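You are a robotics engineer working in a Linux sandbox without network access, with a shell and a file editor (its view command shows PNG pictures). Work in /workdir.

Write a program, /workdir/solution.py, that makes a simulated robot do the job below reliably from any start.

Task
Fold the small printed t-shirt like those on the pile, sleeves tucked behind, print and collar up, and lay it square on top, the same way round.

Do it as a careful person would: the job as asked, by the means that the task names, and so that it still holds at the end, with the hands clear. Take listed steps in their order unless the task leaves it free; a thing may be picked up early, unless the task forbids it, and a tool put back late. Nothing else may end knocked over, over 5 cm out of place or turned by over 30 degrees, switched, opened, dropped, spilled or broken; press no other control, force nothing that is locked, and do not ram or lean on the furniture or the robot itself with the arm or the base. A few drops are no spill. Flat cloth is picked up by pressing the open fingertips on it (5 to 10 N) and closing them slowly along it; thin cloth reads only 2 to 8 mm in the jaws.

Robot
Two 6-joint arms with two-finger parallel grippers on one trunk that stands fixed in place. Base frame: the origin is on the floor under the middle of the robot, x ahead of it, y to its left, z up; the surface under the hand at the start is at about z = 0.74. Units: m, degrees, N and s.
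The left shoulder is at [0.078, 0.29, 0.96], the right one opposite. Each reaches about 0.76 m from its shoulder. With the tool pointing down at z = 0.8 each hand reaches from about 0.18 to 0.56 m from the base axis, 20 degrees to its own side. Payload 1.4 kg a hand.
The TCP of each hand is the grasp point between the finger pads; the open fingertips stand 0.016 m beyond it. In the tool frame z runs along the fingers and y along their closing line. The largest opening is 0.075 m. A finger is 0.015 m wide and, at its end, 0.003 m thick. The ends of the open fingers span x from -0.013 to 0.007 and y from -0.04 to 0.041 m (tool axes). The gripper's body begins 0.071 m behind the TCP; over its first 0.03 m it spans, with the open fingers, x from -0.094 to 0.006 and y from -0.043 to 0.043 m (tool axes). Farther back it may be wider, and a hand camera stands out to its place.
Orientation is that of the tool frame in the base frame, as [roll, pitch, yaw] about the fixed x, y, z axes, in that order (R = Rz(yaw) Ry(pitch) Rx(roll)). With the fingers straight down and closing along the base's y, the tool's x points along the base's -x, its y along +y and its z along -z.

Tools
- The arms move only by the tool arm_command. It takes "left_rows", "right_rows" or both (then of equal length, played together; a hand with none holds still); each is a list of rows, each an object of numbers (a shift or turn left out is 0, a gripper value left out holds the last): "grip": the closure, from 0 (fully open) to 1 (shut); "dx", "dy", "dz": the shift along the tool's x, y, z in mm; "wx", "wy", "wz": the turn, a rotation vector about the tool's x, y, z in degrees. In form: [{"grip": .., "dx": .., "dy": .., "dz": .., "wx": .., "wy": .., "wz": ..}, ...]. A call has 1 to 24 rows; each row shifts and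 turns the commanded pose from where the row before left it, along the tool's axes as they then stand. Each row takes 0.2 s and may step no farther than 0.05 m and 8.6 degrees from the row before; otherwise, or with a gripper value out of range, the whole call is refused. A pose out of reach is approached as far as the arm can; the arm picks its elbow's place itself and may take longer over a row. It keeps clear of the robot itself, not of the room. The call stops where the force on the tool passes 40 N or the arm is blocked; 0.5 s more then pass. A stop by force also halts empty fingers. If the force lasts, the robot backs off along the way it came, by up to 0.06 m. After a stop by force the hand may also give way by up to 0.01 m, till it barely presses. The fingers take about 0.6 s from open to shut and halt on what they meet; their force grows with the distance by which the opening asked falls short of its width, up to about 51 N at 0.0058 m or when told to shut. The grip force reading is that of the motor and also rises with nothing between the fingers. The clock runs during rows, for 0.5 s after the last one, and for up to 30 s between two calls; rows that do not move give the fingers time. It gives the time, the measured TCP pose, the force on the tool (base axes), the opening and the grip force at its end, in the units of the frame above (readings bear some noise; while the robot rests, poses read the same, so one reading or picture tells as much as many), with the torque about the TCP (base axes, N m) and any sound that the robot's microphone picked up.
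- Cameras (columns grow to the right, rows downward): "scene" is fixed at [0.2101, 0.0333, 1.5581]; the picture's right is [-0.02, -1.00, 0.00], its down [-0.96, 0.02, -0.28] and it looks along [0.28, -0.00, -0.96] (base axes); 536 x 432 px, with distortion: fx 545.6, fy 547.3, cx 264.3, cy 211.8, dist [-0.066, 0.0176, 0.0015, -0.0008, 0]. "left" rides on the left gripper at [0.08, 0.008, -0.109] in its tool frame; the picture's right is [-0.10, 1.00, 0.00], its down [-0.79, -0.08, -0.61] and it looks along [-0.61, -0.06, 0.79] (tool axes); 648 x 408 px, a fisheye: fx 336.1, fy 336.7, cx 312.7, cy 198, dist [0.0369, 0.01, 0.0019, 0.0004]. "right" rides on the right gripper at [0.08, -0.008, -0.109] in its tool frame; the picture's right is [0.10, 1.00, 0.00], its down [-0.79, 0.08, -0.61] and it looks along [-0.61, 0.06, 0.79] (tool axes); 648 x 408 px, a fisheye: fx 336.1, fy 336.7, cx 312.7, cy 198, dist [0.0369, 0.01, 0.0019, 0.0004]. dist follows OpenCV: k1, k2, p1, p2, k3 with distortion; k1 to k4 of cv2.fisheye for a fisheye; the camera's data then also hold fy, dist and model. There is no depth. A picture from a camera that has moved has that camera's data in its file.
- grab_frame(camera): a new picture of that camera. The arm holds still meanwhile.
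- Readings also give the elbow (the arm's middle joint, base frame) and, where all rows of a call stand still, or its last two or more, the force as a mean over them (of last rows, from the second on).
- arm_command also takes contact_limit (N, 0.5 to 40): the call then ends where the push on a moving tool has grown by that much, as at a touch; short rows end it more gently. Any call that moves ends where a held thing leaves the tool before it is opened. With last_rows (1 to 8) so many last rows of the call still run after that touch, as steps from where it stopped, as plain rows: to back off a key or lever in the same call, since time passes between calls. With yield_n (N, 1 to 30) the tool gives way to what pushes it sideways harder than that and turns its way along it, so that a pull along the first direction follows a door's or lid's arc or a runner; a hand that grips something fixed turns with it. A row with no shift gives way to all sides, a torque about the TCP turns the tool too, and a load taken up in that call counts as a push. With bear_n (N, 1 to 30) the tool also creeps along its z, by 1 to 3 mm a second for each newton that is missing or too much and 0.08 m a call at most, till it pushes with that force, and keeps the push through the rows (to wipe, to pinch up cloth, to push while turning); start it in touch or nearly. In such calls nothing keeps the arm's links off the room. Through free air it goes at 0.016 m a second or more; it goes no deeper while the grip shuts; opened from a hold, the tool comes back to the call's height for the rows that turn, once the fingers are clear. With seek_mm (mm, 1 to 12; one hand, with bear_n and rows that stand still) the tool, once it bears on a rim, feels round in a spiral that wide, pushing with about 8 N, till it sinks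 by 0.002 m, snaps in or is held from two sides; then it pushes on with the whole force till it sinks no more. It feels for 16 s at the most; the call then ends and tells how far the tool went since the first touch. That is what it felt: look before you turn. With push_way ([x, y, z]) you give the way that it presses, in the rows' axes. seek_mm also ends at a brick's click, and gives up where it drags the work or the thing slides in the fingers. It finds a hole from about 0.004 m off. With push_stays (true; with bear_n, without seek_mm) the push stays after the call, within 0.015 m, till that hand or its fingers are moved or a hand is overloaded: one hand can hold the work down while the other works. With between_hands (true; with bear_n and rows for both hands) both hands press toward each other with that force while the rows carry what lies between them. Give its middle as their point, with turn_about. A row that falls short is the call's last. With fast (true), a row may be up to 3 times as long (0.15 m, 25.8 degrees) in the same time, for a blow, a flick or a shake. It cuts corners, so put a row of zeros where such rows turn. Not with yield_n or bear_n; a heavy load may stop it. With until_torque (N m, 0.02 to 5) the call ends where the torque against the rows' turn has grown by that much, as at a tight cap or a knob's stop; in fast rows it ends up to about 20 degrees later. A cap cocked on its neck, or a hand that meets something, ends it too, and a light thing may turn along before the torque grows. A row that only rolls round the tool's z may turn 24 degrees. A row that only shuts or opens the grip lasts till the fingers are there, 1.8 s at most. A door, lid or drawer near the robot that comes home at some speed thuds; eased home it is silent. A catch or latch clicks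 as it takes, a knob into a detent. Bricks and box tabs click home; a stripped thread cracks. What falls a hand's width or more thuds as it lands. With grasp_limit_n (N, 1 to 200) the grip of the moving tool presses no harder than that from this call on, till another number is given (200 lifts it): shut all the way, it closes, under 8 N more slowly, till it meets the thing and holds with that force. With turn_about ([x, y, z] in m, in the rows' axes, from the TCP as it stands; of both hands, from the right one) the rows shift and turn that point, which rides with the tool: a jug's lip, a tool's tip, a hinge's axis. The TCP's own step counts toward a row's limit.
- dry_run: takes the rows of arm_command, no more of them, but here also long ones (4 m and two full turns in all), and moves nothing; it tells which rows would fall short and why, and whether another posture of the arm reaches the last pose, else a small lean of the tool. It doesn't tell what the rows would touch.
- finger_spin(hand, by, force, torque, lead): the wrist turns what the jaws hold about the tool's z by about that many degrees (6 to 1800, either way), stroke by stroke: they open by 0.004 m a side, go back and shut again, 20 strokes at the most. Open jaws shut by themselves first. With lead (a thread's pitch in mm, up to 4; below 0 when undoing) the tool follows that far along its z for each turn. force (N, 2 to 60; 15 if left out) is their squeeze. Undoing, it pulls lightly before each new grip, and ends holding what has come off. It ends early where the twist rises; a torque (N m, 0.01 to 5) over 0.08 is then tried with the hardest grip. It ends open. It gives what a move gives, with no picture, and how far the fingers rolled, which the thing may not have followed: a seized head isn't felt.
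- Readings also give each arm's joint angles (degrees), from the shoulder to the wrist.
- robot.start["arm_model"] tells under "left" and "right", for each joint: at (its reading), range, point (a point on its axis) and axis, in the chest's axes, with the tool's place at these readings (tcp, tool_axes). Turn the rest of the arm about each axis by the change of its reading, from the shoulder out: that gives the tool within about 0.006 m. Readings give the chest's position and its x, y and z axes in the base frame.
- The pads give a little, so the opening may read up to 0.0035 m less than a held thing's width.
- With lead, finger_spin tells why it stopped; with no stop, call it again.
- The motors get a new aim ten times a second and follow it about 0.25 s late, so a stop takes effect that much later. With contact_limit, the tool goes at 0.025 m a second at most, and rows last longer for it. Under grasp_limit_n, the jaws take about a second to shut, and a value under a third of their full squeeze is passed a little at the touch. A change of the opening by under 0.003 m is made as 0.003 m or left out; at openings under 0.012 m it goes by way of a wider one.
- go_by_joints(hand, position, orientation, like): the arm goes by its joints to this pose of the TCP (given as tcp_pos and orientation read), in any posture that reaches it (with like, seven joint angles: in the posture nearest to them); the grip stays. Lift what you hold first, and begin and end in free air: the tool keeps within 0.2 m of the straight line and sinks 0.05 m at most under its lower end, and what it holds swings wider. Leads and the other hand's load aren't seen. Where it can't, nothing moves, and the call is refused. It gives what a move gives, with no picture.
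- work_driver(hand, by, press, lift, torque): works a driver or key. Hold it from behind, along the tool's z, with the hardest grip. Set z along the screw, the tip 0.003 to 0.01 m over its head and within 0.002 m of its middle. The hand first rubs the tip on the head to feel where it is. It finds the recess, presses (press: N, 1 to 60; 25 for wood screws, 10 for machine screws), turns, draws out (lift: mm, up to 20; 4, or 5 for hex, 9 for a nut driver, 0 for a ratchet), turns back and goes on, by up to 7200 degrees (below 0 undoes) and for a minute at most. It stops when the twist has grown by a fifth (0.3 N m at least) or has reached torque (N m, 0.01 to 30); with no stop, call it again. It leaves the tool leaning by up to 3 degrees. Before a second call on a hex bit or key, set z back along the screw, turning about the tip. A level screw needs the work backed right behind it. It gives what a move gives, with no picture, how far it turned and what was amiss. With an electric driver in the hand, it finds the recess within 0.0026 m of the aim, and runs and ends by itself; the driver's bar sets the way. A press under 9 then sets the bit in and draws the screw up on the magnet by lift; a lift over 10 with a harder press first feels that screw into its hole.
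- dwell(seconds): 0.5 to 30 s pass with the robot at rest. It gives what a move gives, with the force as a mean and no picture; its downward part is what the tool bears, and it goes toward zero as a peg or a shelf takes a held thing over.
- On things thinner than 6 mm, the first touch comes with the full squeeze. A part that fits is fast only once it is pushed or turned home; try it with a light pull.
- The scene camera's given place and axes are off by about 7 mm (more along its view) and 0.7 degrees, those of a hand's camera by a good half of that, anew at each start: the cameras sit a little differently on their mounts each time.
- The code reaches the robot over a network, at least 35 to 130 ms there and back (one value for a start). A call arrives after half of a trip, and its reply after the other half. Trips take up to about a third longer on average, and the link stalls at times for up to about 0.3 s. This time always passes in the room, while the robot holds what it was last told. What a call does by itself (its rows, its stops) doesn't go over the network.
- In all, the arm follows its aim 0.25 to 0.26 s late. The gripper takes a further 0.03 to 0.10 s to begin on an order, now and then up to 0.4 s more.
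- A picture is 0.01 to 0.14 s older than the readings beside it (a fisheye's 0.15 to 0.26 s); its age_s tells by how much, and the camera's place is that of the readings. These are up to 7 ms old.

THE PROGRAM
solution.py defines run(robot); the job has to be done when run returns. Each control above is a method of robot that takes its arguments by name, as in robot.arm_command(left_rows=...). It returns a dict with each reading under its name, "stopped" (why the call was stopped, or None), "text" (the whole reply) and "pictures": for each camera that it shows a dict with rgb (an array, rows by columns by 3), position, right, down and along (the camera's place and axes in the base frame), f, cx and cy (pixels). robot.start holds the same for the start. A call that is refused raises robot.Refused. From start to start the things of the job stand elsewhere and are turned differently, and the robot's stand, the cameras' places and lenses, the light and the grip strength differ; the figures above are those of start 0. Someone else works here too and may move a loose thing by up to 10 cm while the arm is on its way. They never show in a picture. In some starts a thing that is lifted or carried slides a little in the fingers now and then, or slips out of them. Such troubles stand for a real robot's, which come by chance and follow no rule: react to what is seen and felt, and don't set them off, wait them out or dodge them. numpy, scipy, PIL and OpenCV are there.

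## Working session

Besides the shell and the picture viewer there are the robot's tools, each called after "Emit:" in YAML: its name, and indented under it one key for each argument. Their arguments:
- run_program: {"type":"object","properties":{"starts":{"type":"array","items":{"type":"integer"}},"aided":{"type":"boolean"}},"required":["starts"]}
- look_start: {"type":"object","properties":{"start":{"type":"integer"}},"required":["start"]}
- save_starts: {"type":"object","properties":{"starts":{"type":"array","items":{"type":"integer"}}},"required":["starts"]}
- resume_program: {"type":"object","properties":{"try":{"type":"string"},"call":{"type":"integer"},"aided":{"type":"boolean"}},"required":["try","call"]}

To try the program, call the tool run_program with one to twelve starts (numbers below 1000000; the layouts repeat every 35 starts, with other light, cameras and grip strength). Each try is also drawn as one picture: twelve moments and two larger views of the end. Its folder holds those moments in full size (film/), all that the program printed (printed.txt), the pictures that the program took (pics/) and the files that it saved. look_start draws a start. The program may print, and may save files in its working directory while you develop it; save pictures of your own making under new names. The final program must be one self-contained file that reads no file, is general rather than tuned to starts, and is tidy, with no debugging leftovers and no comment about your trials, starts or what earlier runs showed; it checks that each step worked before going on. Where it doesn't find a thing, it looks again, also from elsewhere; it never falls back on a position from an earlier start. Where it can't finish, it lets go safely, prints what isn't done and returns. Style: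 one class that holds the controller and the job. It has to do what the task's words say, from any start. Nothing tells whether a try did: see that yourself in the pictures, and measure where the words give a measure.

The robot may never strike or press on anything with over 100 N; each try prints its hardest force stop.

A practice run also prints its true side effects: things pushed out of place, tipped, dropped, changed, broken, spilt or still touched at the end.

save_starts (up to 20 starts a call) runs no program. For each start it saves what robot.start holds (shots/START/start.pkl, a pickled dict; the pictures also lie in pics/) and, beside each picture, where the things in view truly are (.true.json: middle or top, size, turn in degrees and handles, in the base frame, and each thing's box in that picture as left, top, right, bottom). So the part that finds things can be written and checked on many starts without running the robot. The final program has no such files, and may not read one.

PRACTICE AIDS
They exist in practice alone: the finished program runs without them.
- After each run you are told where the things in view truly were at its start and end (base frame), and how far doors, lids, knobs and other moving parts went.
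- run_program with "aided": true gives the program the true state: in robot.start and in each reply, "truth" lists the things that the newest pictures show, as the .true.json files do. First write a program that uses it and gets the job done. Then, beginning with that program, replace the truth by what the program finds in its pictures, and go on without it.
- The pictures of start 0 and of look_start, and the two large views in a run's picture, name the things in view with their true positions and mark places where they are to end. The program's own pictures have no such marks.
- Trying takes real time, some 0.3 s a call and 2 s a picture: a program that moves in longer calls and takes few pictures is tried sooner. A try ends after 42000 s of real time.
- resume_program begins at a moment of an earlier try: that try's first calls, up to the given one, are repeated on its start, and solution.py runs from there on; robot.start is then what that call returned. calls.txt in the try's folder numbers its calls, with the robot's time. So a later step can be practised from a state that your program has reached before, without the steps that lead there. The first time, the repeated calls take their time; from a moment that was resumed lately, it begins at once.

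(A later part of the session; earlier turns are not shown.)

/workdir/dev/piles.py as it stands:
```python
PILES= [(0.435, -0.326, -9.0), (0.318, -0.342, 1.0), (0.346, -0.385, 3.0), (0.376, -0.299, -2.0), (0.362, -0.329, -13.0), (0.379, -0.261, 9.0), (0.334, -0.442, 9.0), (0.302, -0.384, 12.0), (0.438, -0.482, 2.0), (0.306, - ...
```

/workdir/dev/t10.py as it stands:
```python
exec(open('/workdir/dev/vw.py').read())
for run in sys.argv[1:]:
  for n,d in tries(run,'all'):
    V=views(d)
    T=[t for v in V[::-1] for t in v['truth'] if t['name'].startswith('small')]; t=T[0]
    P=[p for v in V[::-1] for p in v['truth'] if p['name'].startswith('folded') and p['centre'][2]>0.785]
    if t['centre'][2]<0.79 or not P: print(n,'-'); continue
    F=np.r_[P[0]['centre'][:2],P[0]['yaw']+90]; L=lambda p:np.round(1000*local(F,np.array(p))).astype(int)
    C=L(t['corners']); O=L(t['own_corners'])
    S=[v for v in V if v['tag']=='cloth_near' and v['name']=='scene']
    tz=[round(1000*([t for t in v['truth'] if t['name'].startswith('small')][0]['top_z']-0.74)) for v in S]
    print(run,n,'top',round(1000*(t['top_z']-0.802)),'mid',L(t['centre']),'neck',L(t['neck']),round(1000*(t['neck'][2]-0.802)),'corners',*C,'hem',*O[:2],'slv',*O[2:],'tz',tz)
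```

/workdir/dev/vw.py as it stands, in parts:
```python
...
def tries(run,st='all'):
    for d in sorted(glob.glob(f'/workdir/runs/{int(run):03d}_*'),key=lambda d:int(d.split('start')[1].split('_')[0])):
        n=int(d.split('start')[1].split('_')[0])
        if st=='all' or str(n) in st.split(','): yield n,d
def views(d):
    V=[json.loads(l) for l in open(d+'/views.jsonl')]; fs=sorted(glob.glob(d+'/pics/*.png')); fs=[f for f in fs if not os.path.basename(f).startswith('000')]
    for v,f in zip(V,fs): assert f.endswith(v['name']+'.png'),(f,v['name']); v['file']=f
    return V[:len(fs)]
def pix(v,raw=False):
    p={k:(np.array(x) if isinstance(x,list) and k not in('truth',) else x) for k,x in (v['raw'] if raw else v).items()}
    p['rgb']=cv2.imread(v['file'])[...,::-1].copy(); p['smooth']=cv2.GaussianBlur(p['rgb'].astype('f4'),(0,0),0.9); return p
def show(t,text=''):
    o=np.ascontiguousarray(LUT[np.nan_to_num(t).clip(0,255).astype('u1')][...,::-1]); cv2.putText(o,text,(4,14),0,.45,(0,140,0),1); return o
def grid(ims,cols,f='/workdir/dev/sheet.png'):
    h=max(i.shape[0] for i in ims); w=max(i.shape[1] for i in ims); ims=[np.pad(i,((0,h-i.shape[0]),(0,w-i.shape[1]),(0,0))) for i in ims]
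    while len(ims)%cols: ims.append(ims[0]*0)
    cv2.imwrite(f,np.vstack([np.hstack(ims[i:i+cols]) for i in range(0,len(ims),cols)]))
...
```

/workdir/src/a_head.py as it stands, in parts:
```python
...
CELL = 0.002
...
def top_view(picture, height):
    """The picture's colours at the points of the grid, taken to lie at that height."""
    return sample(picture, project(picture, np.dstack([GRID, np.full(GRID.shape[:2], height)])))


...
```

Emit:
run_program:
  starts: [0,19,22,8,13,26,35,54,57,43,48,61]
  aided: true

```text
start 0: the simulator could not run this start; take another

start 19: the program ran to its end; ended at 276 s after 137 calls; force stops 0; side effects: none; picture: runs/022_start19/film.png
truly, at the start (base frame, m): small printed t-shirt middle [0.522, -0.001, 0.742], its own corners (two of the hem, then the upper outer ends) [[0.3, 0.178, 0.742], [0.282, -0.155, 0.742], [0.623, -0.26, 0.743], [0.651, 0.244, 0.743]], the middle of its top edge [0.725, -0.013, 0.742], 100% lying open; folded printed t-shirt middle [0.371, -0.412, 0.792], turned -107.0 degrees; folded printed t-shirt middle [0.371, -0.423, 0.771], turned -106.0 degrees; folded printed t-shirt middle [0.378, -0.417, 0.75], turned -108.0 degrees
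truly, at the end (base frame, m): small printed t-shirt middle [0.366, -0.409, 0.815], its own corners (two of the hem, then the upper outer ends) [[0.44, -0.404, 0.805], [0.421, -0.486, 0.806], [0.372, -0.437, 0.818], [0.41, -0.426, 0.809]], the middle of its top edge [0.478, -0.431, 0.804], 28% lying open; folded printed t-shirt middle [0.375, -0.415, 0.792], turned -108.0 degrees; folded printed t-shirt middle [0.377, -0.418, 0.771], turned -108.0 degrees; folded printed t-shirt middle [0.38, -0.418, 0.75], turned -107.0 degrees; banded t-shirt roll middle [0.472, -0.648, 0.76], turned -89.0 degrees
truly, parts that move: brown carton left bottom flap turns from 90 (shut) to 0 (open) degrees: 0 at the start, 0 to 0 on the way, 0 at the end; brown carton front bottom flap turns from 90 (shut) to 0 (open) degrees: 0 at the start, 0 to 0 on the way, 0 at the end; brown carton left wall turns from 90 (shut) to 0 (open) degrees: 2 at the start, 2 to 2 on the way, 2 at the end; brown carton left top flap turns from 90 (shut) to 0 (open) degrees: 0 at the start, 0 to 0 on the way, 0 at the end
The shirt lies folded on the pile.

start 22: the simulator could not run this start; take another

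start 8: the simulator could not run this start; take another

start 13: the program ran to its end; ended at 202 s after 110 calls; force stops 0; side effects: none; picture: runs/022_start13/film.png
truly, at the start (base frame, m): small printed t-shirt middle [0.478, 0.087, 0.742], its own corners (two of the hem, then the upper outer ends) [[0.239, 0.243, 0.742], [0.254, -0.09, 0.742], [0.604, -0.16, 0.743], [0.581, 0.344, 0.743]], the middle of its top edge [0.681, 0.096, 0.742], 100% lying open; folded printed t-shirt middle [0.378, -0.337, 0.792], turned -80.0 degrees; folded printed t-shirt middle [0.384, -0.338, 0.771], turned -78.0 degrees; folded printed t-shirt middle [0.389, -0.331, 0.75], turned -81.0 degrees
truly, at the end (base frame, m): small printed t-shirt middle [0.363, -0.33, 0.816], its own corners (two of the hem, then the upper outer ends) [[0.433, -0.27, 0.804], [0.463, -0.349, 0.809], [0.393, -0.317, 0.818], [0.437, -0.33, 0.813]], the middle of its top edge [0.468, -0.304, 0.804], 27% lying open; folded printed t-shirt middle [0.378, -0.337, 0.792], turned -80.0 degrees; folded printed t-shirt middle [0.384, -0.338, 0.771], turned -78.0 degrees; folded printed t-shirt middle [0.389, -0.331, 0.75], turned -81.0 degrees; banded t-shirt roll middle [0.472, -0.548, 0.76], turned -89.0 degrees
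truly, parts that move: brown carton left bottom flap turns from 90 (shut) to 0 (open) degrees: 0 at the start, 0 to 0 on the way, 0 at the end; brown carton front bottom flap turns from 90 (shut) to 0 (open) degrees: 0 at the start, 0 to 0 on the way, 0 at the end; brown carton left wall turns from 90 (shut) to 0 (open) degrees: 2 at the start, 2 to 2 on the way, 2 at the end; brown carton left top flap turns from 90 (shut) to 0 (open) degrees: 0 at the start, 0 to 0 on the way, 0 at the end
The shirt lies folded on the pile.

start 26: the simulator could not run this start; take another

start 35: the program ran to its end; ended at 155 s after 96 calls; force stops 0; side effects: none; picture: runs/022_start35/film.png
truly, at the start (base frame, m): small printed t-shirt middle [0.454, 0.096, 0.742], its own corners (two of the hem, then the upper outer ends) [[0.226, 0.268, 0.742], [0.219, -0.065, 0.742], [0.563, -0.159, 0.743], [0.575, 0.345, 0.743]], the middle of its top edge [0.657, 0.091, 0.742], 100% lying open; folded printed t-shirt middle [0.435, -0.326, 0.792], turned -99.0 degrees; folded printed t-shirt middle [0.437, -0.34, 0.771], turned -98.0 degrees; folded printed t-shirt middle [0.443, -0.335, 0.75], turned -101.0 degrees
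truly, at the end (base frame, m): small printed t-shirt middle [0.441, -0.029, 0.746], its own corners (two of the hem, then the upper outer ends) [[0.278, 0.175, 0.742], [0.204, -0.027, 0.742], [0.52, -0.031, 0.748], [0.629, 0.099, 0.746]], the middle of its top edge [0.606, -0.103, 0.748], 70% lying open; folded printed t-shirt middle [0.435, -0.326, 0.792], turned -99.0 degrees; folded printed t-shirt middle [0.437, -0.34, 0.771], turned -98.0 degrees; folded printed t-shirt middle [0.443, -0.335, 0.75], turned -101.0 degrees; banded t-shirt roll middle [0.472, -0.548, 0.76], turned -89.0 degrees
Trouble in 'tuck second side': the jaws found no cloth
Trouble in 'tuck second side': the jaws found no cloth
Not done: tuck second side, fold onto pile, pat flat, check shirt

start 54: the program ran to its end; ended at 283 s after 143 calls; force stops 0; side effects: none; picture: runs/022_start54/film.png
truly, at the start (base frame, m): small printed t-shirt middle [0.522, -0.001, 0.742], its own corners (two of the hem, then the upper outer ends) [[0.3, 0.178, 0.742], [0.282, -0.155, 0.742], [0.623, -0.26, 0.743], [0.651, 0.244, 0.743]], the middle of its top edge [0.725, -0.013, 0.742], 100% lying open; folded printed t-shirt middle [0.371, -0.412, 0.792], turned -107.0 degrees; folded printed t-shirt middle [0.371, -0.423, 0.771], turned -106.0 degrees; folded printed t-shirt middle [0.378, -0.417, 0.75], turned -108.0 degrees
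truly, at the end (base frame, m): small printed t-shirt middle [0.362, -0.417, 0.816], its own corners (two of the hem, then the upper outer ends) [[0.472, -0.412, 0.808], [0.395, -0.513, 0.804], [0.372, -0.432, 0.814], [0.404, -0.447, 0.814]], the middle of its top edge [0.47, -0.448, 0.804], 28% lying open; folded printed t-shirt middle [0.376, -0.417, 0.792], turned -108.0 degrees; folded printed t-shirt middle [0.378, -0.42, 0.771], turned -109.0 degrees; folded printed t-shirt middle [0.381, -0.421, 0.75], turned -108.0 degrees; banded t-shirt roll middle [0.472, -0.648, 0.76], turned -89.0 degrees
truly, parts that move: brown carton left bottom flap turns from 90 (shut) to 0 (open) degrees: 0 at the start, 0 to 0 on the way, 0 at the end; brown carton front bottom flap turns from 90 (shut) to 0 (open) degrees: 0 at the start, 0 to 0 on the way, 0 at the end; brown carton left wall turns from 90 (shut) to 0 (open) degrees: 2 at the start, 2 to 2 on the way, 2 at the end; brown carton left top flap turns from 90 (shut) to 0 (open) degrees: 0 at the start, 0 to 0 on the way, 0 at the end
The shirt lies folded on the pile.

start 57: the program ran to its end; ended at 314 s after 160 calls; force stops 0; side effects: none; picture: runs/022_start57/film.png
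truly, at the start (base frame, m): small printed t-shirt middle [0.535, 0.067, 0.742], its own corners (two of the hem, then the upper outer ends) [[0.305, 0.235, 0.742], [0.302, -0.098, 0.742], [0.648, -0.186, 0.743], [0.652, 0.318, 0.743]], the middle of its top edge [0.738, 0.066, 0.742], 100% lying open; folded printed t-shirt middle [0.472, -0.33, 0.792], turned -94.0 degrees; folded printed t-shirt middle [0.475, -0.339, 0.771], turned -93.0 degrees; folded printed t-shirt middle [0.48, -0.336, 0.75], turned -96.0 degrees
truly, at the end (base frame, m): small printed t-shirt middle [0.463, -0.335, 0.816], its own corners (two of the hem, then the upper outer ends) [[0.532, -0.341, 0.819], [0.535, -0.379, 0.823], [0.485, -0.369, 0.83], [0.509, -0.33, 0.824]], the middle of its top edge [0.557, -0.373, 0.814], 25% lying open; folded printed t-shirt middle [0.477, -0.33, 0.792], turned -94.0 degrees; folded printed t-shirt middle [0.482, -0.333, 0.771], turned -93.0 degrees; folded printed t-shirt middle [0.486, -0.334, 0.75], turned -94.0 degrees; banded t-shirt roll middle [0.472, -0.548, 0.76], turned -89.0 degrees
truly, parts that move: brown carton left bottom flap turns from 90 (shut) to 0 (open) degrees: 0 at the start, 0 to 0 on the way, 0 at the end; brown carton left wall turns from 90 (shut) to 0 (open) degrees: 2 at the start, 2 to 2 on the way, 2 at the end; brown carton front bottom flap turns from 90 (shut) to 0 (open) degrees: 0 at the start, 0 to 0 on the way, 0 at the end; brown carton left top flap turns from 90 (shut) to 0 (open) degrees: 0 at the start, 0 to 0 on the way, 0 at the end; brown carton front top flap turns from 90 (shut) to 0 (open) degrees: 0 at the start, 0 to 0 on the way, 0 at the end
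Trouble in 'check shirt': the shirt doesn't lie square on the pile
Trouble in 'check shirt': the shirt doesn't lie square on the pile
Not done: check shirt

start 43: the program ran to its end; ended at 268 s after 138 calls; force stops 0; side effects: none; picture: runs/022_start43/film.png
truly, at the start (base frame, m): small printed t-shirt middle [0.445, -0.07, 0.742], its own corners (two of the hem, then the upper outer ends) [[0.204, 0.082, 0.742], [0.225, -0.25, 0.742], [0.575, -0.314, 0.743], [0.544, 0.189, 0.743]], the middle of its top edge [0.648, -0.057, 0.742], 100% lying open; folded printed t-shirt middle [0.438, -0.482, 0.792], turned -88.0 degrees; folded printed t-shirt middle [0.445, -0.487, 0.771], turned -87.0 degrees; folded printed t-shirt middle [0.448, -0.483, 0.75], turned -90.0 degrees
truly, at the end (base frame, m): small printed t-shirt middle [0.433, -0.494, 0.816], its own corners (two of the hem, then the upper outer ends) [[0.519, -0.456, 0.806], [0.497, -0.537, 0.818], [0.489, -0.506, 0.819], [0.482, -0.491, 0.821]], the middle of its top edge [0.546, -0.505, 0.804], 28% lying open; folded printed t-shirt middle [0.445, -0.488, 0.792], turned -88.0 degrees; folded printed t-shirt middle [0.451, -0.488, 0.771], turned -89.0 degrees; folded printed t-shirt middle [0.454, -0.485, 0.75], turned -88.0 degrees; banded t-shirt roll middle [0.422, -0.698, 0.76], turned -89.0 degrees
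truly, parts that move: brown carton left bottom flap turns from 90 (shut) to 0 (open) degrees: 0 at the start, 0 to 0 on the way, 0 at the end; brown carton left wall turns from 90 (shut) to 0 (open) degrees: 2 at the start, 2 to 2 on the way, 2 at the end; brown carton front bottom flap turns from 90 (shut) to 0 (open) degrees: 0 at the start, 0 to 0 on the way, 0 at the end; brown carton left top flap turns from 90 (shut) to 0 (open) degrees: 0 at the start, 0 to 0 on the way, 0 at the end; brown carton front top flap turns from 90 (shut) to 0 (open) degrees: 0 at the start, 0 to 0 on the way, 0 at the end
The shirt lies folded on the pile.

start 48: the program ran to its end; ended at 225 s after 116 calls; force stops 0; side effects: none; picture: runs/022_start48/film.png
truly, at the start (base frame, m): small printed t-shirt middle [0.478, 0.087, 0.742], its own corners (two of the hem, then the upper outer ends) [[0.239, 0.243, 0.742], [0.254, -0.089, 0.742], [0.604, -0.159, 0.743], [0.581, 0.345, 0.743]], the middle of its top edge [0.681, 0.097, 0.742], 100% lying open; folded printed t-shirt middle [0.378, -0.337, 0.792], turned -80.0 degrees; folded printed t-shirt middle [0.384, -0.338, 0.771], turned -78.0 degrees; folded printed t-shirt middle [0.389, -0.33, 0.75], turned -81.0 degrees
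truly, at the end (base frame, m): small printed t-shirt middle [0.365, -0.34, 0.815], its own corners (two of the hem, then the upper outer ends) [[0.437, -0.281, 0.811], [0.469, -0.389, 0.804], [0.412, -0.372, 0.813], [0.414, -0.312, 0.808]], the middle of its top edge [0.478, -0.324, 0.804], 28% lying open; folded printed t-shirt middle [0.378, -0.337, 0.792], turned -80.0 degrees; folded printed t-shirt middle [0.384, -0.338, 0.771], turned -78.0 degrees; folded printed t-shirt middle [0.389, -0.33, 0.75], turned -81.0 degrees; banded t-shirt roll middle [0.472, -0.548, 0.76], turned -89.0 degrees
truly, parts that move: brown carton left bottom flap turns from 90 (shut) to 0 (open) degrees: 0 at the start, 0 to 0 on the way, 0 at the end; brown carton front bottom flap turns from 90 (shut) to 0 (open) degrees: 0 at the start, 0 to 0 on the way, 0 at the end; brown carton left wall turns from 90 (shut) to 0 (open) degrees: 2 at the start, 2 to 2 on the way, 2 at the end; brown carton left top flap turns from 90 (shut) to 0 (open) degrees: 0 at the start, 0 to 0 on the way, 0 at the end
The shirt lies folded on the pile.

start 61: the simulator could not run this start; take another
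```

```bash
cd /workdir && ls runs | grep ^022; for n in 0 22 8 26 61; do echo == $n; ls runs/022_start$n 2>/dev/null | tr '\n' ' '; tail -3 runs/022_start$n/log.txt 2>/dev/null | cut -c1-200; done; df -h /workdir /tmp | cat; free -m; echo; grep -n -A60 '>> find_tucked' runs/022_start35/log.txt | cut -c1-170 | head -70
```

```text
022_start0
022_start13
022_start19
022_start22
022_start26
022_start35
022_start43
022_start48
022_start54
022_start57
022_start61
022_start8
== 0
log.txt pics printed.txt rec.jsonl solution.py views.jsonl press_on   t=150.9 r=1533 n2 | 0.448 0.011 0.754 e(4 -5 12) Fz5 o48.2 | 0.412 -0.074 0.749 e(4 1 7) Fz9 o48.0
press_on   t=151.8 r=1559 n2 | 0.445 0.016 0.751 e(1 -1 -1) Fz8 o47.8 | 0.410 -0.076 0.749 e(2 -1 1) Fz12 o47.8
close      t=153.8 r=1624 n1 | 0.438 0.018 0.751 e(-6 2 0) Fz11 o4.2 | 0.408 -0.076 0.748 e(0 -2 1) Fz10 o5.8
== 22
log.txt pics printed.txt rec.jsonl solution.py views.jsonl press_on   t=169.2 r=1913 n2 | 0.434 0.039 0.750 e(1 -5 8) Fz4 o47.7 | 0.409 -0.047 0.753 e(6 2 11) Fz4 o47.7
press_on   t=170.2 r=2045 n2 | 0.433 0.042 0.748 e(0 -2 0) Fz9 o47.7 | 0.408 -0.049 0.752 e(5 0 1) Fz12 o47.7
close      t=172.2 r=2322 n1 | 0.427 0.045 0.748 e(-7 1 0) Fz11 o5.1 | 0.407 -0.049 0.752 e(3 0 1) Fz11 o5.4
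== 8
log.txt pics printed.txt rec.jsonl solution.py views.jsonl press_on   t=160.8 r=1602 n2 | 0.417 0.090 0.746 e(3 -1 4) Fz3 o48.3 | 0.445 0.004 0.749 e(1 6 7) Fz2 o47.7
press_on   t=161.9 r=1632 n2 | 0.414 0.093 0.743 e(0 2 -1) Fz7 o48.3 | 0.443 -0.001 0.746 e(-1 1 -1) Fz10 o47.5
close      t=163.9 r=1956 n1 | 0.411 0.092 0.743 e(-3 1 -2) Fz9 o5.3 | 0.438 -0.004 0.746 e(-6 -2 -1) Fz10 o5.5
== 26
log.txt pics printed.txt rec.jsonl solution.py views.jsonl press_on   t=129.8 r=1490 n2 | 0.444 -0.012 0.748 e(4 -4 6) Fz4 o47.6 | 0.410 -0.098 0.748 e(4 2 6) Fz6 o47.6
press_on   t=130.8 r=1517 n2 | 0.441 -0.009 0.746 e(1 -1 -1) Fz6 o47.6 | 0.408 -0.100 0.747 e(2 0 1) Fz8 o47.6
close      t=132.8 r=1574 n1 | 0.437 -0.007 0.745 e(-3 1 -1) Fz9 o4.1 | 0.405 -0.100 0.746 e(-1 0 0) Fz13 o6.1
== 61
log.txt pics printed.txt rec.jsonl solution.py views.jsonl press_on   t=138.7 r=1804 n2 | 0.445 -0.013 0.753 e(5 -6 11) Fz6 o47.7 | 0.413 -0.098 0.748 e(6 1 6) Fz6 o48.1
press_on   t=139.7 r=1939 n2 | 0.441 -0.009 0.751 e(2 -3 0) Fz9 o47.7 | 0.410 -0.099 0.746 e(4 0 1) Fz11 o48.1
close      t=141.9 r=2262 n1 | 0.435 -0.008 0.751 e(-4 -1 -1) Fz10 o4.4 | 0.407 -0.099 0.746 e(0 0 0) Fz12 o5.9
Filesystem      Size  Used Avail Use% Mounted on
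/dev/vda        252G  3.4G   78G   5% /
/dev/vda        252G  3.4G   78G   5% /
               total        used        free      shared  buff/cache   available
Mem:            3984         297        3754          13         112        3687
Swap:              0           0           0

61:>> find_tucked [0.1709, 0.0551, -25.3459]
62:>> find_tucked [0.1683, 0.0578, -26.4056]
63-tuck       t=91.7 r=1142 n11 | 0.257 0.179 0.877 e(2 -4 -3) Fz-0 o74.5 | 0.532 -0.113 0.881 e(5 6 1) Fz-0 o74.5
64-press_on   t=93.5 r=1146 n5 | 0.221 0.119 0.760 e(-3 -1 -2) Fz1 o47.5 | 0.563 -0.053 0.768 e(4 3 6) Fz0 o48.5
65-press_on   t=94.5 r=1153 n2 | 0.221 0.118 0.741 e(-3 -2 -1) Fz6 o47.3 | 0.565 -0.052 0.749 e(7 4 7) Fz2 o48.5
66-press_on   t=95.5 r=1175 n2 | 0.223 0.118 0.740 e(-1 -3 -2) Fz11 o47.3 | 0.560 -0.054 0.746 e(2 2 -1) Fz10 o48.3
67-close      t=97.5 r=1220 n1 | 0.224 0.115 0.740 e(0 -6 -2) Fz11 o0.4 | 0.555 -0.060 0.746 e(-3 -4 -1) Fz12 o2.5
68-pinch      t=98.4 r=1245 n1 | 0.227 0.122 0.740 e(2 1 -2) Fz12 o20.1 | 0.555 -0.060 0.746 e(-3 -4 -1) Fz12 o2.5
69-press_on   t=100.0 r=1290 n5 | 0.224 0.125 0.760 e(0 4 -2) Fz-0 o48.3 | 0.555 -0.060 0.746 e(-4 -4 -1) Fz11 o2.5
70-press_on   t=101.0 r=1325 n2 | 0.226 0.123 0.742 e(2 2 0) Fz8 o48.1 | 0.555 -0.060 0.746 e(-4 -4 -1) Fz11 o2.5
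71-press_on   t=102.0 r=1360 n2 | 0.227 0.122 0.740 e(3 1 -2) Fz11 o48.1 | 0.555 -0.060 0.746 e(-3 -4 -1) Fz10 o2.5
72-close      t=103.8 r=1408 n1 | 0.225 0.114 0.739 e(1 -7 -3) Fz12 o0.0 | 0.555 -0.060 0.746 e(-3 -4 -1) Fz11 o2.5
73-pinch      t=104.8 r=1434 n1 | 0.228 0.122 0.740 e(4 1 -2) Fz13 o19.9 | 0.555 -0.060 0.746 e(-3 -4 -1) Fz11 o2.5
74-press_on   t=106.5 r=1475 n5 | 0.227 0.127 0.758 e(3 6 -4) Fz2 o47.9 | 0.555 -0.060 0.746 e(-3 -4 -1) Fz10 o2.5
75-press_on   t=107.5 r=1500 n2 | 0.226 0.126 0.742 e(2 5 0) Fz8 o47.7 | 0.555 -0.060 0.745 e(-4 -4 -2) Fz10 o2.5
76-press_on   t=108.5 r=1524 n2 | 0.228 0.125 0.741 e(4 4 -1) Fz13 o47.7 | 0.555 -0.060 0.745 e(-4 -4 -2) Fz10 o2.5
77-close      t=110.7 r=1570 n1 | 0.225 0.115 0.739 e(1 -6 -3) Fz12 o0.0 | 0.555 -0.060 0.746 e(-3 -4 -1) Fz10 o2.5
78-pinch      t=111.7 r=1595 n1 | 0.228 0.122 0.740 e(4 1 -2) Fz14 o19.9 | 0.555 -0.060 0.746 e(-3 -4 -1) Fz11 o2.5
79-SAY put_back on.py", line 804, in tuck     self.pinch(spots)     ~~~~~~~~~~^^^^^^^   File "solution.py", line 731, in pinch     raise Trouble('the jaws found no cloth'
80-put_back   t=112.9 r=1725 n2 | 0.217 0.130 0.763 e(-7 10 1) Fz-1 o19.9 | 0.550 -0.059 0.749 e(-8 -3 -13) Fz0 o2.3
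81-release    t=118.5 r=2260 n1 | 0.217 0.130 0.764 e(-7 9 2) Fz-1 o23.0 | 0.548 -0.058 0.750 e(-11 -2 -12) Fz0 o22.2
82-release    t=122.0 r=2340 n14 | 0.293 0.418 1.004 e(-7 -2 4) Fz-1 o75.0 | 0.292 -0.417 1.002 e(-8 3 2) Fz2 o75.0
83:>> find_tucked [0.1717, 0.0636, -27.3899]
84-tuck       t=125.1 r=2355 n11 | 0.264 0.182 0.877 e(3 -5 -3) Fz0 o75.0 | 0.531 -0.116 0.881 e(3 3 1) Fz-1 o75.0
85-press_on   t=126.8 r=2361 n5 | 0.224 0.123 0.761 e(-4 -2 -1) Fz1 o47.7 | 0.563 -0.056 0.767 e(3 1 5) Fz0 o48.8
86-press_on   t=127.9 r=2386 n2 | 0.225 0.122 0.741 e(-3 -3 -1) Fz4 o47.7 | 0.566 -0.055 0.748 e(6 2 6) Fz3 o48.8
87-press_on   t=129.4 r=2496 n2 | 0.227 0.122 0.740 e(-1 -4 -2) Fz11 o47.7 | 0.563 -0.057 0.746 e(3 0 0) Fz8 o47.7
88-close      t=131.3 r=2657 n1 | 0.228 0.118 0.739 e(-1 -7 -3) Fz10 o0.0 | 0.557 -0.064 0.745 e(-3 -7 -1) Fz10 o4.2
89-pinch      t=132.3 r=2744 n1 | 0.230 0.125 0.740 e(2 0 -2) Fz10 o19.9 | 0.557 -0.064 0.745 e(-3 -7 -1) Fz10 o4.2
90-press_on   t=133.9 r=2895 n5 | 0.227 0.130 0.760 e(-2 4 -2) Fz-0 o47.9 | 0.557 -0.064 0.745 e(-3 -7 -1) Fz11 o4.2
91-press_on   t=134.9 r=2974 n2 | 0.230 0.127 0.742 e(1 2 0) Fz8 o47.7 | 0.557 -0.064 0.745 e(-3 -7 -1) Fz11 o4.2
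92-press_on   t=135.9 r=3049 n2 | 0.232 0.126 0.740 e(3 1 -2) Fz12 o47.7 | 0.557 -0.064 0.745 e(-3 -7 -1) Fz9 o4.2
93-close      t=137.7 r=3204 n1 | 0.229 0.118 0.739 e(1 -7 -3) Fz12 o0.0 | 0.557 -0.064 0.745 e(-3 -7 -1) Fz10 o4.2
94-pinch      t=138.6 r=3291 n1 | 0.232 0.126 0.740 e(4 1 -2) Fz12 o19.9 | 0.557 -0.064 0.745 e(-3 -7 -1) Fz11 o4.2
95-press_on   t=140.2 r=3408 n5 | 0.229 0.131 0.760 e(0 5 -2) Fz1 o47.9 | 0.557 -0.064 0.745 e(-3 -7 -1) Fz10 o4.2
96-press_on   t=141.2 r=3477 n2 | 0.231 0.128 0.742 e(3 3 0) Fz7 o47.7 | 0.557 -0.064 0.745 e(-3 -7 -1) Fz10 o4.2
97-press_on   t=142.2 r=3558 n2 | 0.233 0.128 0.741 e(4 2 -1) Fz12 o47.7 | 0.557 -0.064 0.745 e(-3 -7 -1) Fz11 o4.2
98-close      t=144.2 r=3722 n1 | 0.230 0.117 0.739 e(1 -8 -3) Fz12 o0.0 | 0.557 -0.064 0.745 e(-3 -7 -1) Fz11 o4.2
99-pinch      t=145.2 r=3791 n1 | 0.233 0.125 0.740 e(5 0 -2) Fz13 o19.9 | 0.557 -0.064 0.746 e(-3 -7 0) Fz10 o4.2
100-SAY put_back on.py", line 804, in tuck     self.pinch(spots)     ~~~~~~~~~~^^^^^^^   File "solution.py", line 731, in pinch     raise Trouble('the jaws found no cloth
101-put_back   t=146.3 r=3874 n2 | 0.224 0.133 0.763 e(-4 7 1) Fz-1 o19.9 | 0.551 -0.060 0.750 e(-8 -4 -12) Fz0 o4.2
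102-release    t=151.9 r=4208 n1 | 0.223 0.133 0.765 e(-6 8 3) Fz-0 o23.0 | 0.549 -0.059 0.750 e(-11 -2 -12) Fz-0 o22.2
103-release    t=155.4 r=4233 n14 | 0.293 0.418 1.003 e(-7 -2 3) Fz-0 o75.0 | 0.293 -0.415 1.002 e(-7 5 2) Fz1 o75.0
```

View /workdir/runs/022_start35/film.png

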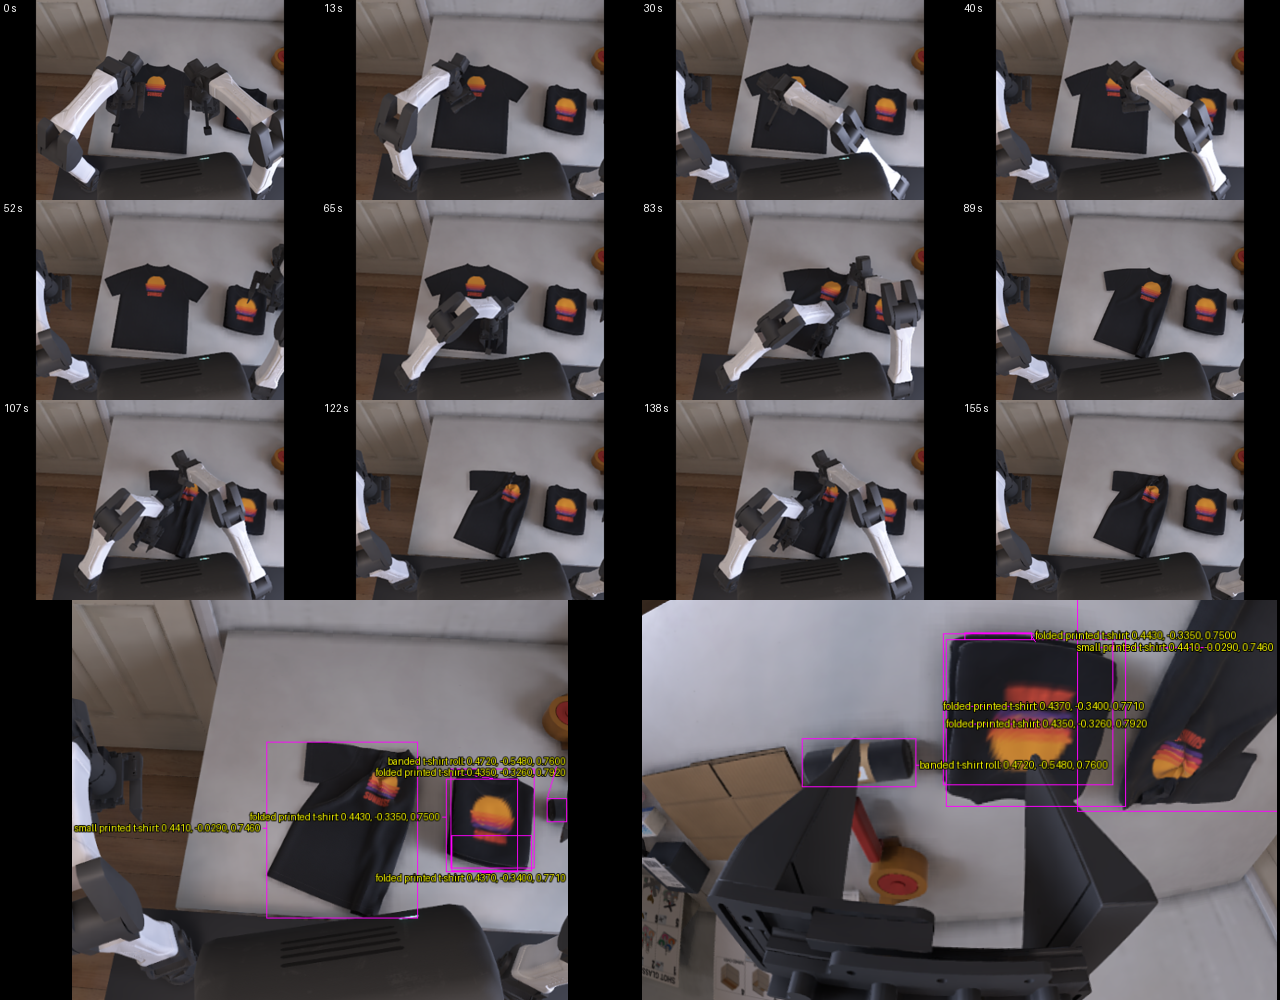

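```bash
cd /workdir && python3 - <<'E'
import glob,re
for run in ('021','022'):
  for d in sorted(glob.glob(f'runs/{run}_start*')):
    L=[l for l in open(d+'/log.txt') if ' r=' in l]
    r=[int(re.search(r' r=(\d+)',l)[1]) for l in L]; 
    dt=[(b-a,L[i+1].split()[0],re.search(r' n(\d+)',L[i+1])[1]) for i,(a,b) in enumerate(zip(r,r[1:]))]
    print(d,r[-1],sorted(dt)[-4:], open(d+'/printed.txt').read()[:100].strip() if run=='022' else '')
E
cat dev/vw.py; ls runs/022_start35/pics | tail -8
```

```text
runs/021_start16 2870 [(119, 'close', '1'), (161, 'release', '1'), (190, 'lay_on', '17'), (203, 'lay_on', '21')] 
runs/021_start17 2165 [(94, 'tuck', '10'), (142, 'lay_on', '17'), (200, 'lay_on', '22'), (219, 'tuck', '11')] 
runs/021_start19 2965 [(111, 'slide_pile', '24'), (192, 'release', '1'), (203, 'lay_on', '16'), (244, 'lay_on', '22')] 
runs/021_start22 2980 [(170, 'release', '1'), (172, 'lay_on', '16'), (194, 'pull_closer', '10'), (254, 'lay_on', '23')] 
runs/021_start24 2512 [(115, 'close', '1'), (187, 'tuck', '11'), (215, 'lay_on', '24'), (246, 'lay_on', '19')] 
runs/021_start27 2575 [(193, 'tuck', '12'), (197, 'lay_on', '22'), (202, 'lay_on', '17'), (248, 'release', '1')] 
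runs/021_start30 2612 [(186, 'tuck', '10'), (188, 'lay_on', '16'), (199, 'lay_on', '24'), (237, 'release', '1')] 
runs/021_start31 2705 [(108, 'close', '1'), (137, 'close', '1'), (203, 'lay_on', '17'), (341, 'lay_on', '22')] 
runs/021_start57 3076 [(145, 'lay_on', '16'), (158, 'pull_closer', '10'), (189, 'release', '1'), (254, 'lay_on', '22')] 
runs/021_start6 2707 [(107, 'tuck', '14'), (205, 'lay_on', '22'), (213, 'lay_on', '17'), (224, 'tuck', '12')] 
runs/021_start7 2746 [(158, 'release', '1'), (231, 'tuck', '12'), (242, 'lay_on', '23'), (246, 'lay_on', '17')] 
runs/021_start8 2953 [(180, 'release', '1'), (218, 'lay_on', '24'), (223, 'tuck', '12'), (227, 'lay_on', '18')] 
runs/022_start0 1624 [(84, 'press_on', '5'), (86, 'close', '1'), (90, 'tuck', '14'), (191, 'tuck', '13')] 
runs/022_start13 4258 [(161, 'press_on', '2'), (336, 'close', '1'), (425, 'lay_on', '17'), (540, 'lay_on', '21')] The shirt lies folded on the pile.
runs/022_start19 4673 [(269, 'close', '1'), (410, 'lay_on', '16'), (429, 'release', '1'), (533, 'lay_on', '21')] The shirt lies folded on the pile.
runs/022_start22 2322 [(132, 'press_on', '2'), (132, 'tuck', '13'), (148, 'pull_closer', '10'), (277, 'close', '1')] 
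runs/022_start26 1574 [(89, 'tuck', '12'), (96, 'close', '1'), (101, 'tuck', '12'), (214, 'tuck', '12')] 
runs/022_start35 4233 [(164, 'close', '1'), (217, 'tuck', '12'), (334, 'release', '1'), (535, 'release', '1')] Trouble in 'tuck second side': the jaws found no cloth
Trouble in 'tuck second side': the jaws found
runs/022_start43 4614 [(171, 'release', '1'), (262, 'close', '1'), (396, 'lay_on', '17'), (526, 'lay_on', '24')] The shirt lies folded on the pile.
runs/022_start48 4517 [(157, 'tuck', '13'), (258, 'close', '1'), (418, 'lay_on', '17'), (561, 'lay_on', '23')] The shirt lies folded on the pile.
runs/022_start54 4817 [(261, 'close', '1'), (397, 'lay_on', '16'), (430, 'release', '1'), (507, 'lay_on', '22')] The shirt lies folded on the pile.
runs/022_start57 4971 [(231, 'close', '1'), (276, 'close', '1'), (428, 'lay_on', '16'), (473, 'lay_on', '22')] Trouble in 'check shirt': the shirt doesn't lie square on the pile
Trouble in 'check shirt': the shi
runs/022_start61 2262 [(135, 'release', '1'), (148, 'press_on', '2'), (210, 'tuck', '12'), (323, 'close', '1')] 
runs/022_start8 1956 [(100, 'press_on', '5'), (104, 'tuck', '12'), (180, 'tuck', '12'), (324, 'close', '1')] 
# recorded views of a try, with the program's classes
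import sys,glob,json,pickle,numpy as np,cv2,re,os
sys.path.insert(0,'/workdir/dev')
exec(''.join(open(f).read() for f in sorted(glob.glob('/workdir/src/[a-y]*.py'))))
exec(open('/workdir/dev/piles.py').read())
def tv(picture,frame,height,us,vs):
    flat=place(frame,*np.meshgrid(us,vs,indexing='ij')); return sample(picture,project(picture,np.dstack([flat,np.full(flat.shape[:2],height)])))
np.set_printoptions(precision=3,suppress=True,linewidth=220)
LUT=(255*(np.arange(256)/255)**0.5).astype('u1')
def tries(run,st='all'):
    for d in sorted(glob.glob(f'/workdir/runs/{int(run):03d}_*'),key=lambda d:int(d.split('start')[1].split('_')[0])):
        n=int(d.split('start')[1].split('_')[0])
        if st=='all' or str(n) in st.split(','): yield n,d
def views(d):
    V=[json.loads(l) for l in open(d+'/views.jsonl')]; fs=sorted(glob.glob(d+'/pics/*.png')); fs=[f for f in fs if not os.path.basename(f).startswith('000')]
    for v,f in zip(V,fs): assert f.endswith(v['name']+'.png'),(f,v['name']); v['file']=f
    return V[:len(fs)]
def pix(v,raw=False):
    p={k:(np.array(x) if isinstance(x,list) and k not in('truth',) else x) for k,x in (v['raw'] if raw else v).items()}
    p['rgb']=cv2.imread(v['file'])[...,::-1].copy(); p['smooth']=cv2.GaussianBlur(p['rgb'].astype('f4'),(0,0),0.9); return p
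def show(t,text=''):
    o=np.ascontiguousarray(LUT[np.nan_to_num(t).clip(0,255).astype('u1')][...,::-1]); cv2.putText(o,text,(4,14),0,.45,(0,140,0),1); return o
def grid(ims,cols,f='/workdir/dev/sheet.png'):
    h=max(i.shape[0] for i in ims); w=max(i.shape[1] for i in ims); ims=[np.pad(i,((0,h-i.shape[0]),(0,w-i.shape[1]),(0,0))) for i in ims]
    while len(ims)%cols: ims.append(ims[0]*0)
    cv2.imwrite(f,np.vstack([np.hstack(ims[i:i+cols]) for i in range(0,len(ims),cols)]))
class Stub:
    def __init__(s,n): s.start=pickle.load(open(f'/workdir/shots/{n%35}/start.pkl','rb'))
051_scene.json
051_scene.png
071_scene.json
071_scene.png
072_scene.json
072_scene.png
097_scene.json
097_scene.png
```

```bash
cd /workdir && grep -E '^(release|lay_on|close|tuck|      !)' runs/022_start54/log.txt | cut -c1-150; cat > dev/t14.py <<'E'
exec(open('/workdir/dev/vw.py').read())
ims=[]
for a in sys.argv[1:]:
    run,n=a.split(':')
    for n,d in tries(run,n):
        for v in [v for v in views(d) if v['tag']=='cloth_near'][:2]:
            p=pix(v); t=top_view(p,0.748)[::-1,::-1][150:,250:520]; o=show(t,str(n)); o=cv2.resize(o,None,fx=2,fy=2)
            y=int((0.9-0.19)/CELL-150)*2; cv2.line(o,(0,y),(600,y),(0,200,0),1); ims.append(o); print(n,p['position'])
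grid(ims,2)
E
python3 dev/t14.py 22:35 22:13
```

```text
tuck       t=74.5 r=388 n11 | 0.296 -0.018 0.877 e(1 -3 -3) Fz-1 o75.1 | 0.292 -0.421 0.999 e(-8 -1 -1) Fz-1 o75.1
close      t=80.2 r=576 n1 | 0.293 -0.088 0.742 e(1 -3 0) Fz10 o3.1 | 0.292 -0.421 0.999 e(-8 -1 -1) Fz-2 o75.1
tuck       t=83.6 r=722 n13 | 0.294 -0.086 0.751 e(2 -1 -1) Fz0 o3.1 | 0.667 -0.159 0.882 e(1 6 2) Fz-1 o75.1
close      t=89.7 r=955 n1 | 0.295 -0.086 0.751 e(3 -2 -1) Fz-1 o3.1 | 0.673 -0.093 0.747 e(3 2 -1) Fz8 o2.7
tuck       t=93.0 r=1123 n13 | 0.276 0.073 0.934 e(1 1 2) Fz0 o3.1 | 0.640 -0.049 0.918 e(-1 2 -14) Fz-0 o2.7
tuck       t=96.4 r=1213 n13 | 0.224 -0.081 0.759 e(4 -3 -1) Fz1 o3.1 | 0.586 -0.198 0.761 e(0 4 1) Fz0 o2.7
release    t=97.4 r=1237 n1 | 0.223 -0.084 0.760 e(2 -6 0) Fz0 o22.1 | 0.587 -0.198 0.762 e(1 3 2) Fz1 o21.8
release    t=101.4 r=1276 n16 | 0.294 0.420 1.002 e(-6 0 2) Fz-1 o75.1 | 0.295 -0.419 1.002 e(-5 1 2) Fz1 o74.5
tuck       t=104.8 r=1286 n11 | 0.296 0.108 0.878 e(5 -8 -2) Fz-0 o75.1 | 0.609 -0.137 0.882 e(2 3 2) Fz-2 o74.5
close      t=110.8 r=1402 n1 | 0.271 0.046 0.741 e(1 -3 -1) Fz12 o3.1 | 0.630 -0.072 0.745 e(2 2 -2) Fz9 o3.4
tuck       t=113.5 r=1472 n10 | 0.235 -0.074 0.898 e(6 -6 1) Fz-1 o3.1 | 0.592 -0.196 0.883 e(-2 -2 -14) Fz0 o3.1
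tuck       t=116.7 r=1538 n12 | 0.275 0.056 0.758 e(6 -3 -2) Fz0 o3.1 | 0.637 -0.065 0.767 e(3 2 7) Fz-0 o3.1
release    t=117.6 r=1559 n1 | 0.274 0.055 0.758 e(5 -4 -2) Fz0 o22.1 | 0.645 -0.060 0.769 e(11 7 9) Fz0 o22.1
release    t=121.9 r=1599 n17 | 0.293 0.420 0.998 e(-7 0 -2) Fz-2 o75.1 | 0.294 -0.417 1.001 e(-6 3 1) Fz1 o75.1
lay_on     t=164.9 r=1828 n20 | 0.453 0.018 0.891 e(-5 2 -1) Fz-2 o75.1 | 0.402 -0.150 0.892 e(2 2 0) Fz-1 o75.1
close      t=170.8 r=2252 n1 | 0.442 -0.023 0.746 e(-3 -1 -1) Fz10 o4.8 | 0.412 -0.116 0.746 e(-1 -2 1) Fz10 o5.4
lay_on     t=176.1 r=2759 n22 | 0.532 -0.270 1.073 e(-8 -6 6) Fz1 o4.8 | 0.502 -0.359 1.064 e(-9 6 -3) Fz-1 o5.4
lay_on     t=180.2 r=3156 n16 | 0.334 -0.210 0.832 e(5 -5 3) Fz0 o4.8 | 0.305 -0.304 0.829 e(4 0 0) Fz-0 o5.1
release    t=185.8 r=3586 n1 | 0.332 -0.208 0.829 e(2 -3 0) Fz-1 o21.8 | 0.304 -0.308 0.827 e(3 -3 -2) Fz-1 o22.1
release    t=191.0 r=3720 n22 | 0.294 0.416 0.998 e(-6 -4 -2) Fz-2 o75.1 | 0.293 -0.418 1.000 e(-7 2 0) Fz-2 o74.5
35 [-0.032  0.02   1.843]
35 [-0.032  0.02   1.843]
13 [ 0.576 -0.095  1.525]
13 [ 0.576 -0.095  1.525]
```

View /workdir/dev/sheet.png

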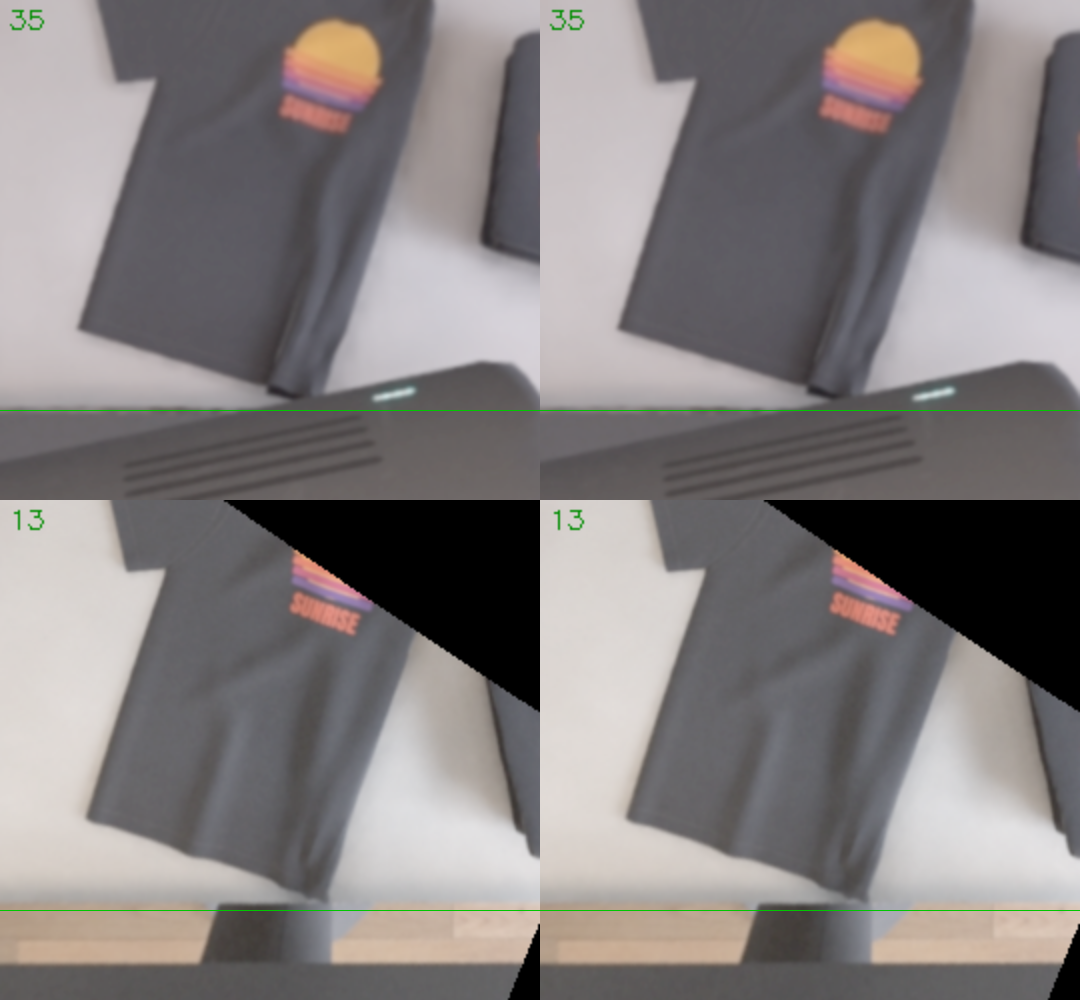

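```bash
cd /workdir && python3 - <<'E'
import glob,re
for run in ('019','021','022'):
  for d in sorted(glob.glob(f'runs/{run}_start*')):
    L=[l for l in open(d+'/log.txt') if ' r=' in l]
    t=[float(re.search(r' t=([\d.]+)',l)[1]) for l in L]
    print(d[5:],[round(t[i]-t[i-1],1) for i,l in enumerate(L) if l.startswith('release') and ' n1 ' in l],end=' | ')
  print()
E
python3 dev/t10.py 22 2>&1 | tail -14; python3 dev/ev.py 22 13,19,43,48,54,57 f2 | cut -c1-260; grep TOP runs/022_*/log.txt | cut -c10-
```

```text
019_start1 [0.9, 1.0, 5.5] | 019_start14 [1.2, 1.0, 1.0] | 019_start22 [5.6, 1.6] | 019_start24 [1.1, 1.2, 5.6] | 019_start25 [1.0, 1.0, 5.5] | 019_start26 [1.2, 0.9, 1.0, 0.9] | 019_start29 [0.9, 1.0, 1.0] | 019_start3 [0.9, 0.9, 5.5] | 019_start32 [1.0, 0.9, 5.6] | 019_start34 [1.0, 1.0, 5.6, 0.9] | 019_start4 [5.5, 5.6, 5.6] | 019_start6 [1.1, 1.0, 5.6] | 
021_start16 [1.0, 2.0, 5.5] | 021_start17 [0.9, 0.9, 1.0] | 021_start19 [1.0, 1.1, 5.6] | 021_start22 [1.0, 1.0, 5.6] | 021_start24 [1.0, 1.0, 1.1] | 021_start27 [1.0, 1.8, 5.6] | 021_start30 [1.0, 1.0, 5.6] | 021_start31 [1.0, 1.3, 1.2] | 021_start57 [5.7, 1.4, 5.7] | 021_start6 [1.0, 1.0, 1.0] | 021_start7 [5.7, 1.0, 5.7] | 021_start8 [1.0, 1.0, 5.6] | 
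022_start0 [1.0, 1.4] | 022_start13 [1.0, 1.0, 0.8] | 022_start19 [1.1, 1.1, 5.6] | 022_start22 [0.9, 1.0] | 022_start26 [1.2, 1.0] | 022_start35 [1.0, 5.6, 5.6] | 022_start43 [5.5, 0.9, 1.0] | 022_start48 [5.6, 1.1, 1.0] | 022_start54 [1.0, 0.9, 5.6] | 022_start57 [1.0, 1.5, 1.1, 2.1, 2.2] | 022_start61 [5.7, 1.0] | 022_start8 [1.0, 1.1] | 
0 -
8 -
22 13 top 35 mid [-14   9] neck [94 17] 2 corners [-113   80] [-111  -80] [ 90 -69] [ 81 113] hem [66 56] [ 82 -27] slv [18 17] [59 -3] tz [27, 27, 26, 26]
22 19 top 35 mid [-10   3] neck [103  17] 2 corners [-99 -88] [ 94 -72] [ 94 105] [-108   83] hem [58 31] [ 66 -53] slv [  4 -22] [37  0] tz [32, 32, 30, 30]
22 -
26 -
35 -
22 43 top 36 mid [-12  -6] neck [100 -21] 2 corners [-122  -73] [  85 -108] [97 89] [-101   83] hem [75 29] [ 50 -51] slv [ 43 -20] [37 -4] tz [24, 24, 31, 31]
22 48 top 33 mid [-13  -1] neck [101  -5] 2 corners [-104   84] [-110  -78] [ 88 -92] [106  74] hem [68 45] [ 81 -67] slv [ 27 -40] [40 18] tz [25, 25, 27, 27]
22 54 top 37 mid [-13  -4] neck [99  0] 2 corners [-98 -87] [ 96 -78] [91 99] [-105   77] hem [90 34] [ 48 -85] slv [  1 -16] [ 36 -20] tz [34, 34, 29, 29]
22 57 top 44 mid [-14  -6] neck [ 83 -37] 12 corners [-112  -79] [  73 -110] [95 61] [-95  89] hem [56 -7] [ 61 -45] slv [ 11 -38] [32  2] tz [25, 25, 32, 32]
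61 -
13 {FOLD_ROLLS:(18,30)} 3.0/- 3.0/2.7 3.7/3.2 5.3/5.7 ['[175,173,170,168]'] ['[-0.0009,0.0098,-4.2525,0.0103]'] []
19 {FOLD_ROLLS:(18,30)} 3.2/- 3.2/2.8 3.0/3.2 5.6/5.2 ['[181,174,178,175,170,169]'] ['[0.0049,0.0156,-0.3776,0.0029]', '[0.0053,0.018,-0.543,0.0046]', '[0.0092,0.021,-2.3792,0.009]'] []
43 {SPREAD:(0.065,0.02)} 74.9/3.1 3.9/3.1 3.1/3.1 5.1/5.5 ['[183,180,176,170,168,164]'] ['[0.0006,-0.0099,-13.3395,0.0063]', '[0.0019,-0.0084,-12.7975,0.0043]', '[0.0093,-0.0095,-15.0507,0.0052]'] []
48 {SPREAD:(0.065,0.02)} 3.3/- 3.3/3.0 3.0/3.4 5.4/5.0 ['[183,177,176,171,165,157]'] ['[-0.0004,-0.0008,-7.4489,0.0]'] []
54 {SPREAD:(0.065,0.02)} 3.1/75.1 3.1/2.7 3.1/3.4 4.8/5.4 ['[179,178,179,176,171,167]'] ['[0.0013,-0.0048,-0.759,0.0033]', '[0.0014,-0.0028,-1.1967,0.0019]', '[0.0069,0.0001,-1.6229,0.0025]'] []
57 {SPREAD:(0.065,0.02)} 2.9/- 2.8/3.4 3.1/2.5 5.4/3.7 5.3/5.3 ['[178,175,172,171,165,162]'] ['[-0.0044,-0.021,-21.3283,0.0075]', '[-0.0015,-0.0195,-20.3736,0.0059]', '[-0.0011,-0.0197,-20.4463,0.0059]', '[0.008,-0.0164,-20.2297,0.0051]'] ['SAY put_back attemp
start13/log.txt:TOP before 45 17
start13/log.txt:TOP after 35 14
start19/log.txt:TOP before 46 18
start19/log.txt:TOP after 35 13
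start43/log.txt:TOP before 48 19
start43/log.txt:TOP after 36 14
start48/log.txt:TOP before 44 18
start48/log.txt:TOP after 33 13
start54/log.txt:TOP before 48 19
start54/log.txt:TOP after 37 14
start57/log.txt:TOP before 48 19
start57/log.txt:TOP after 44 14
```

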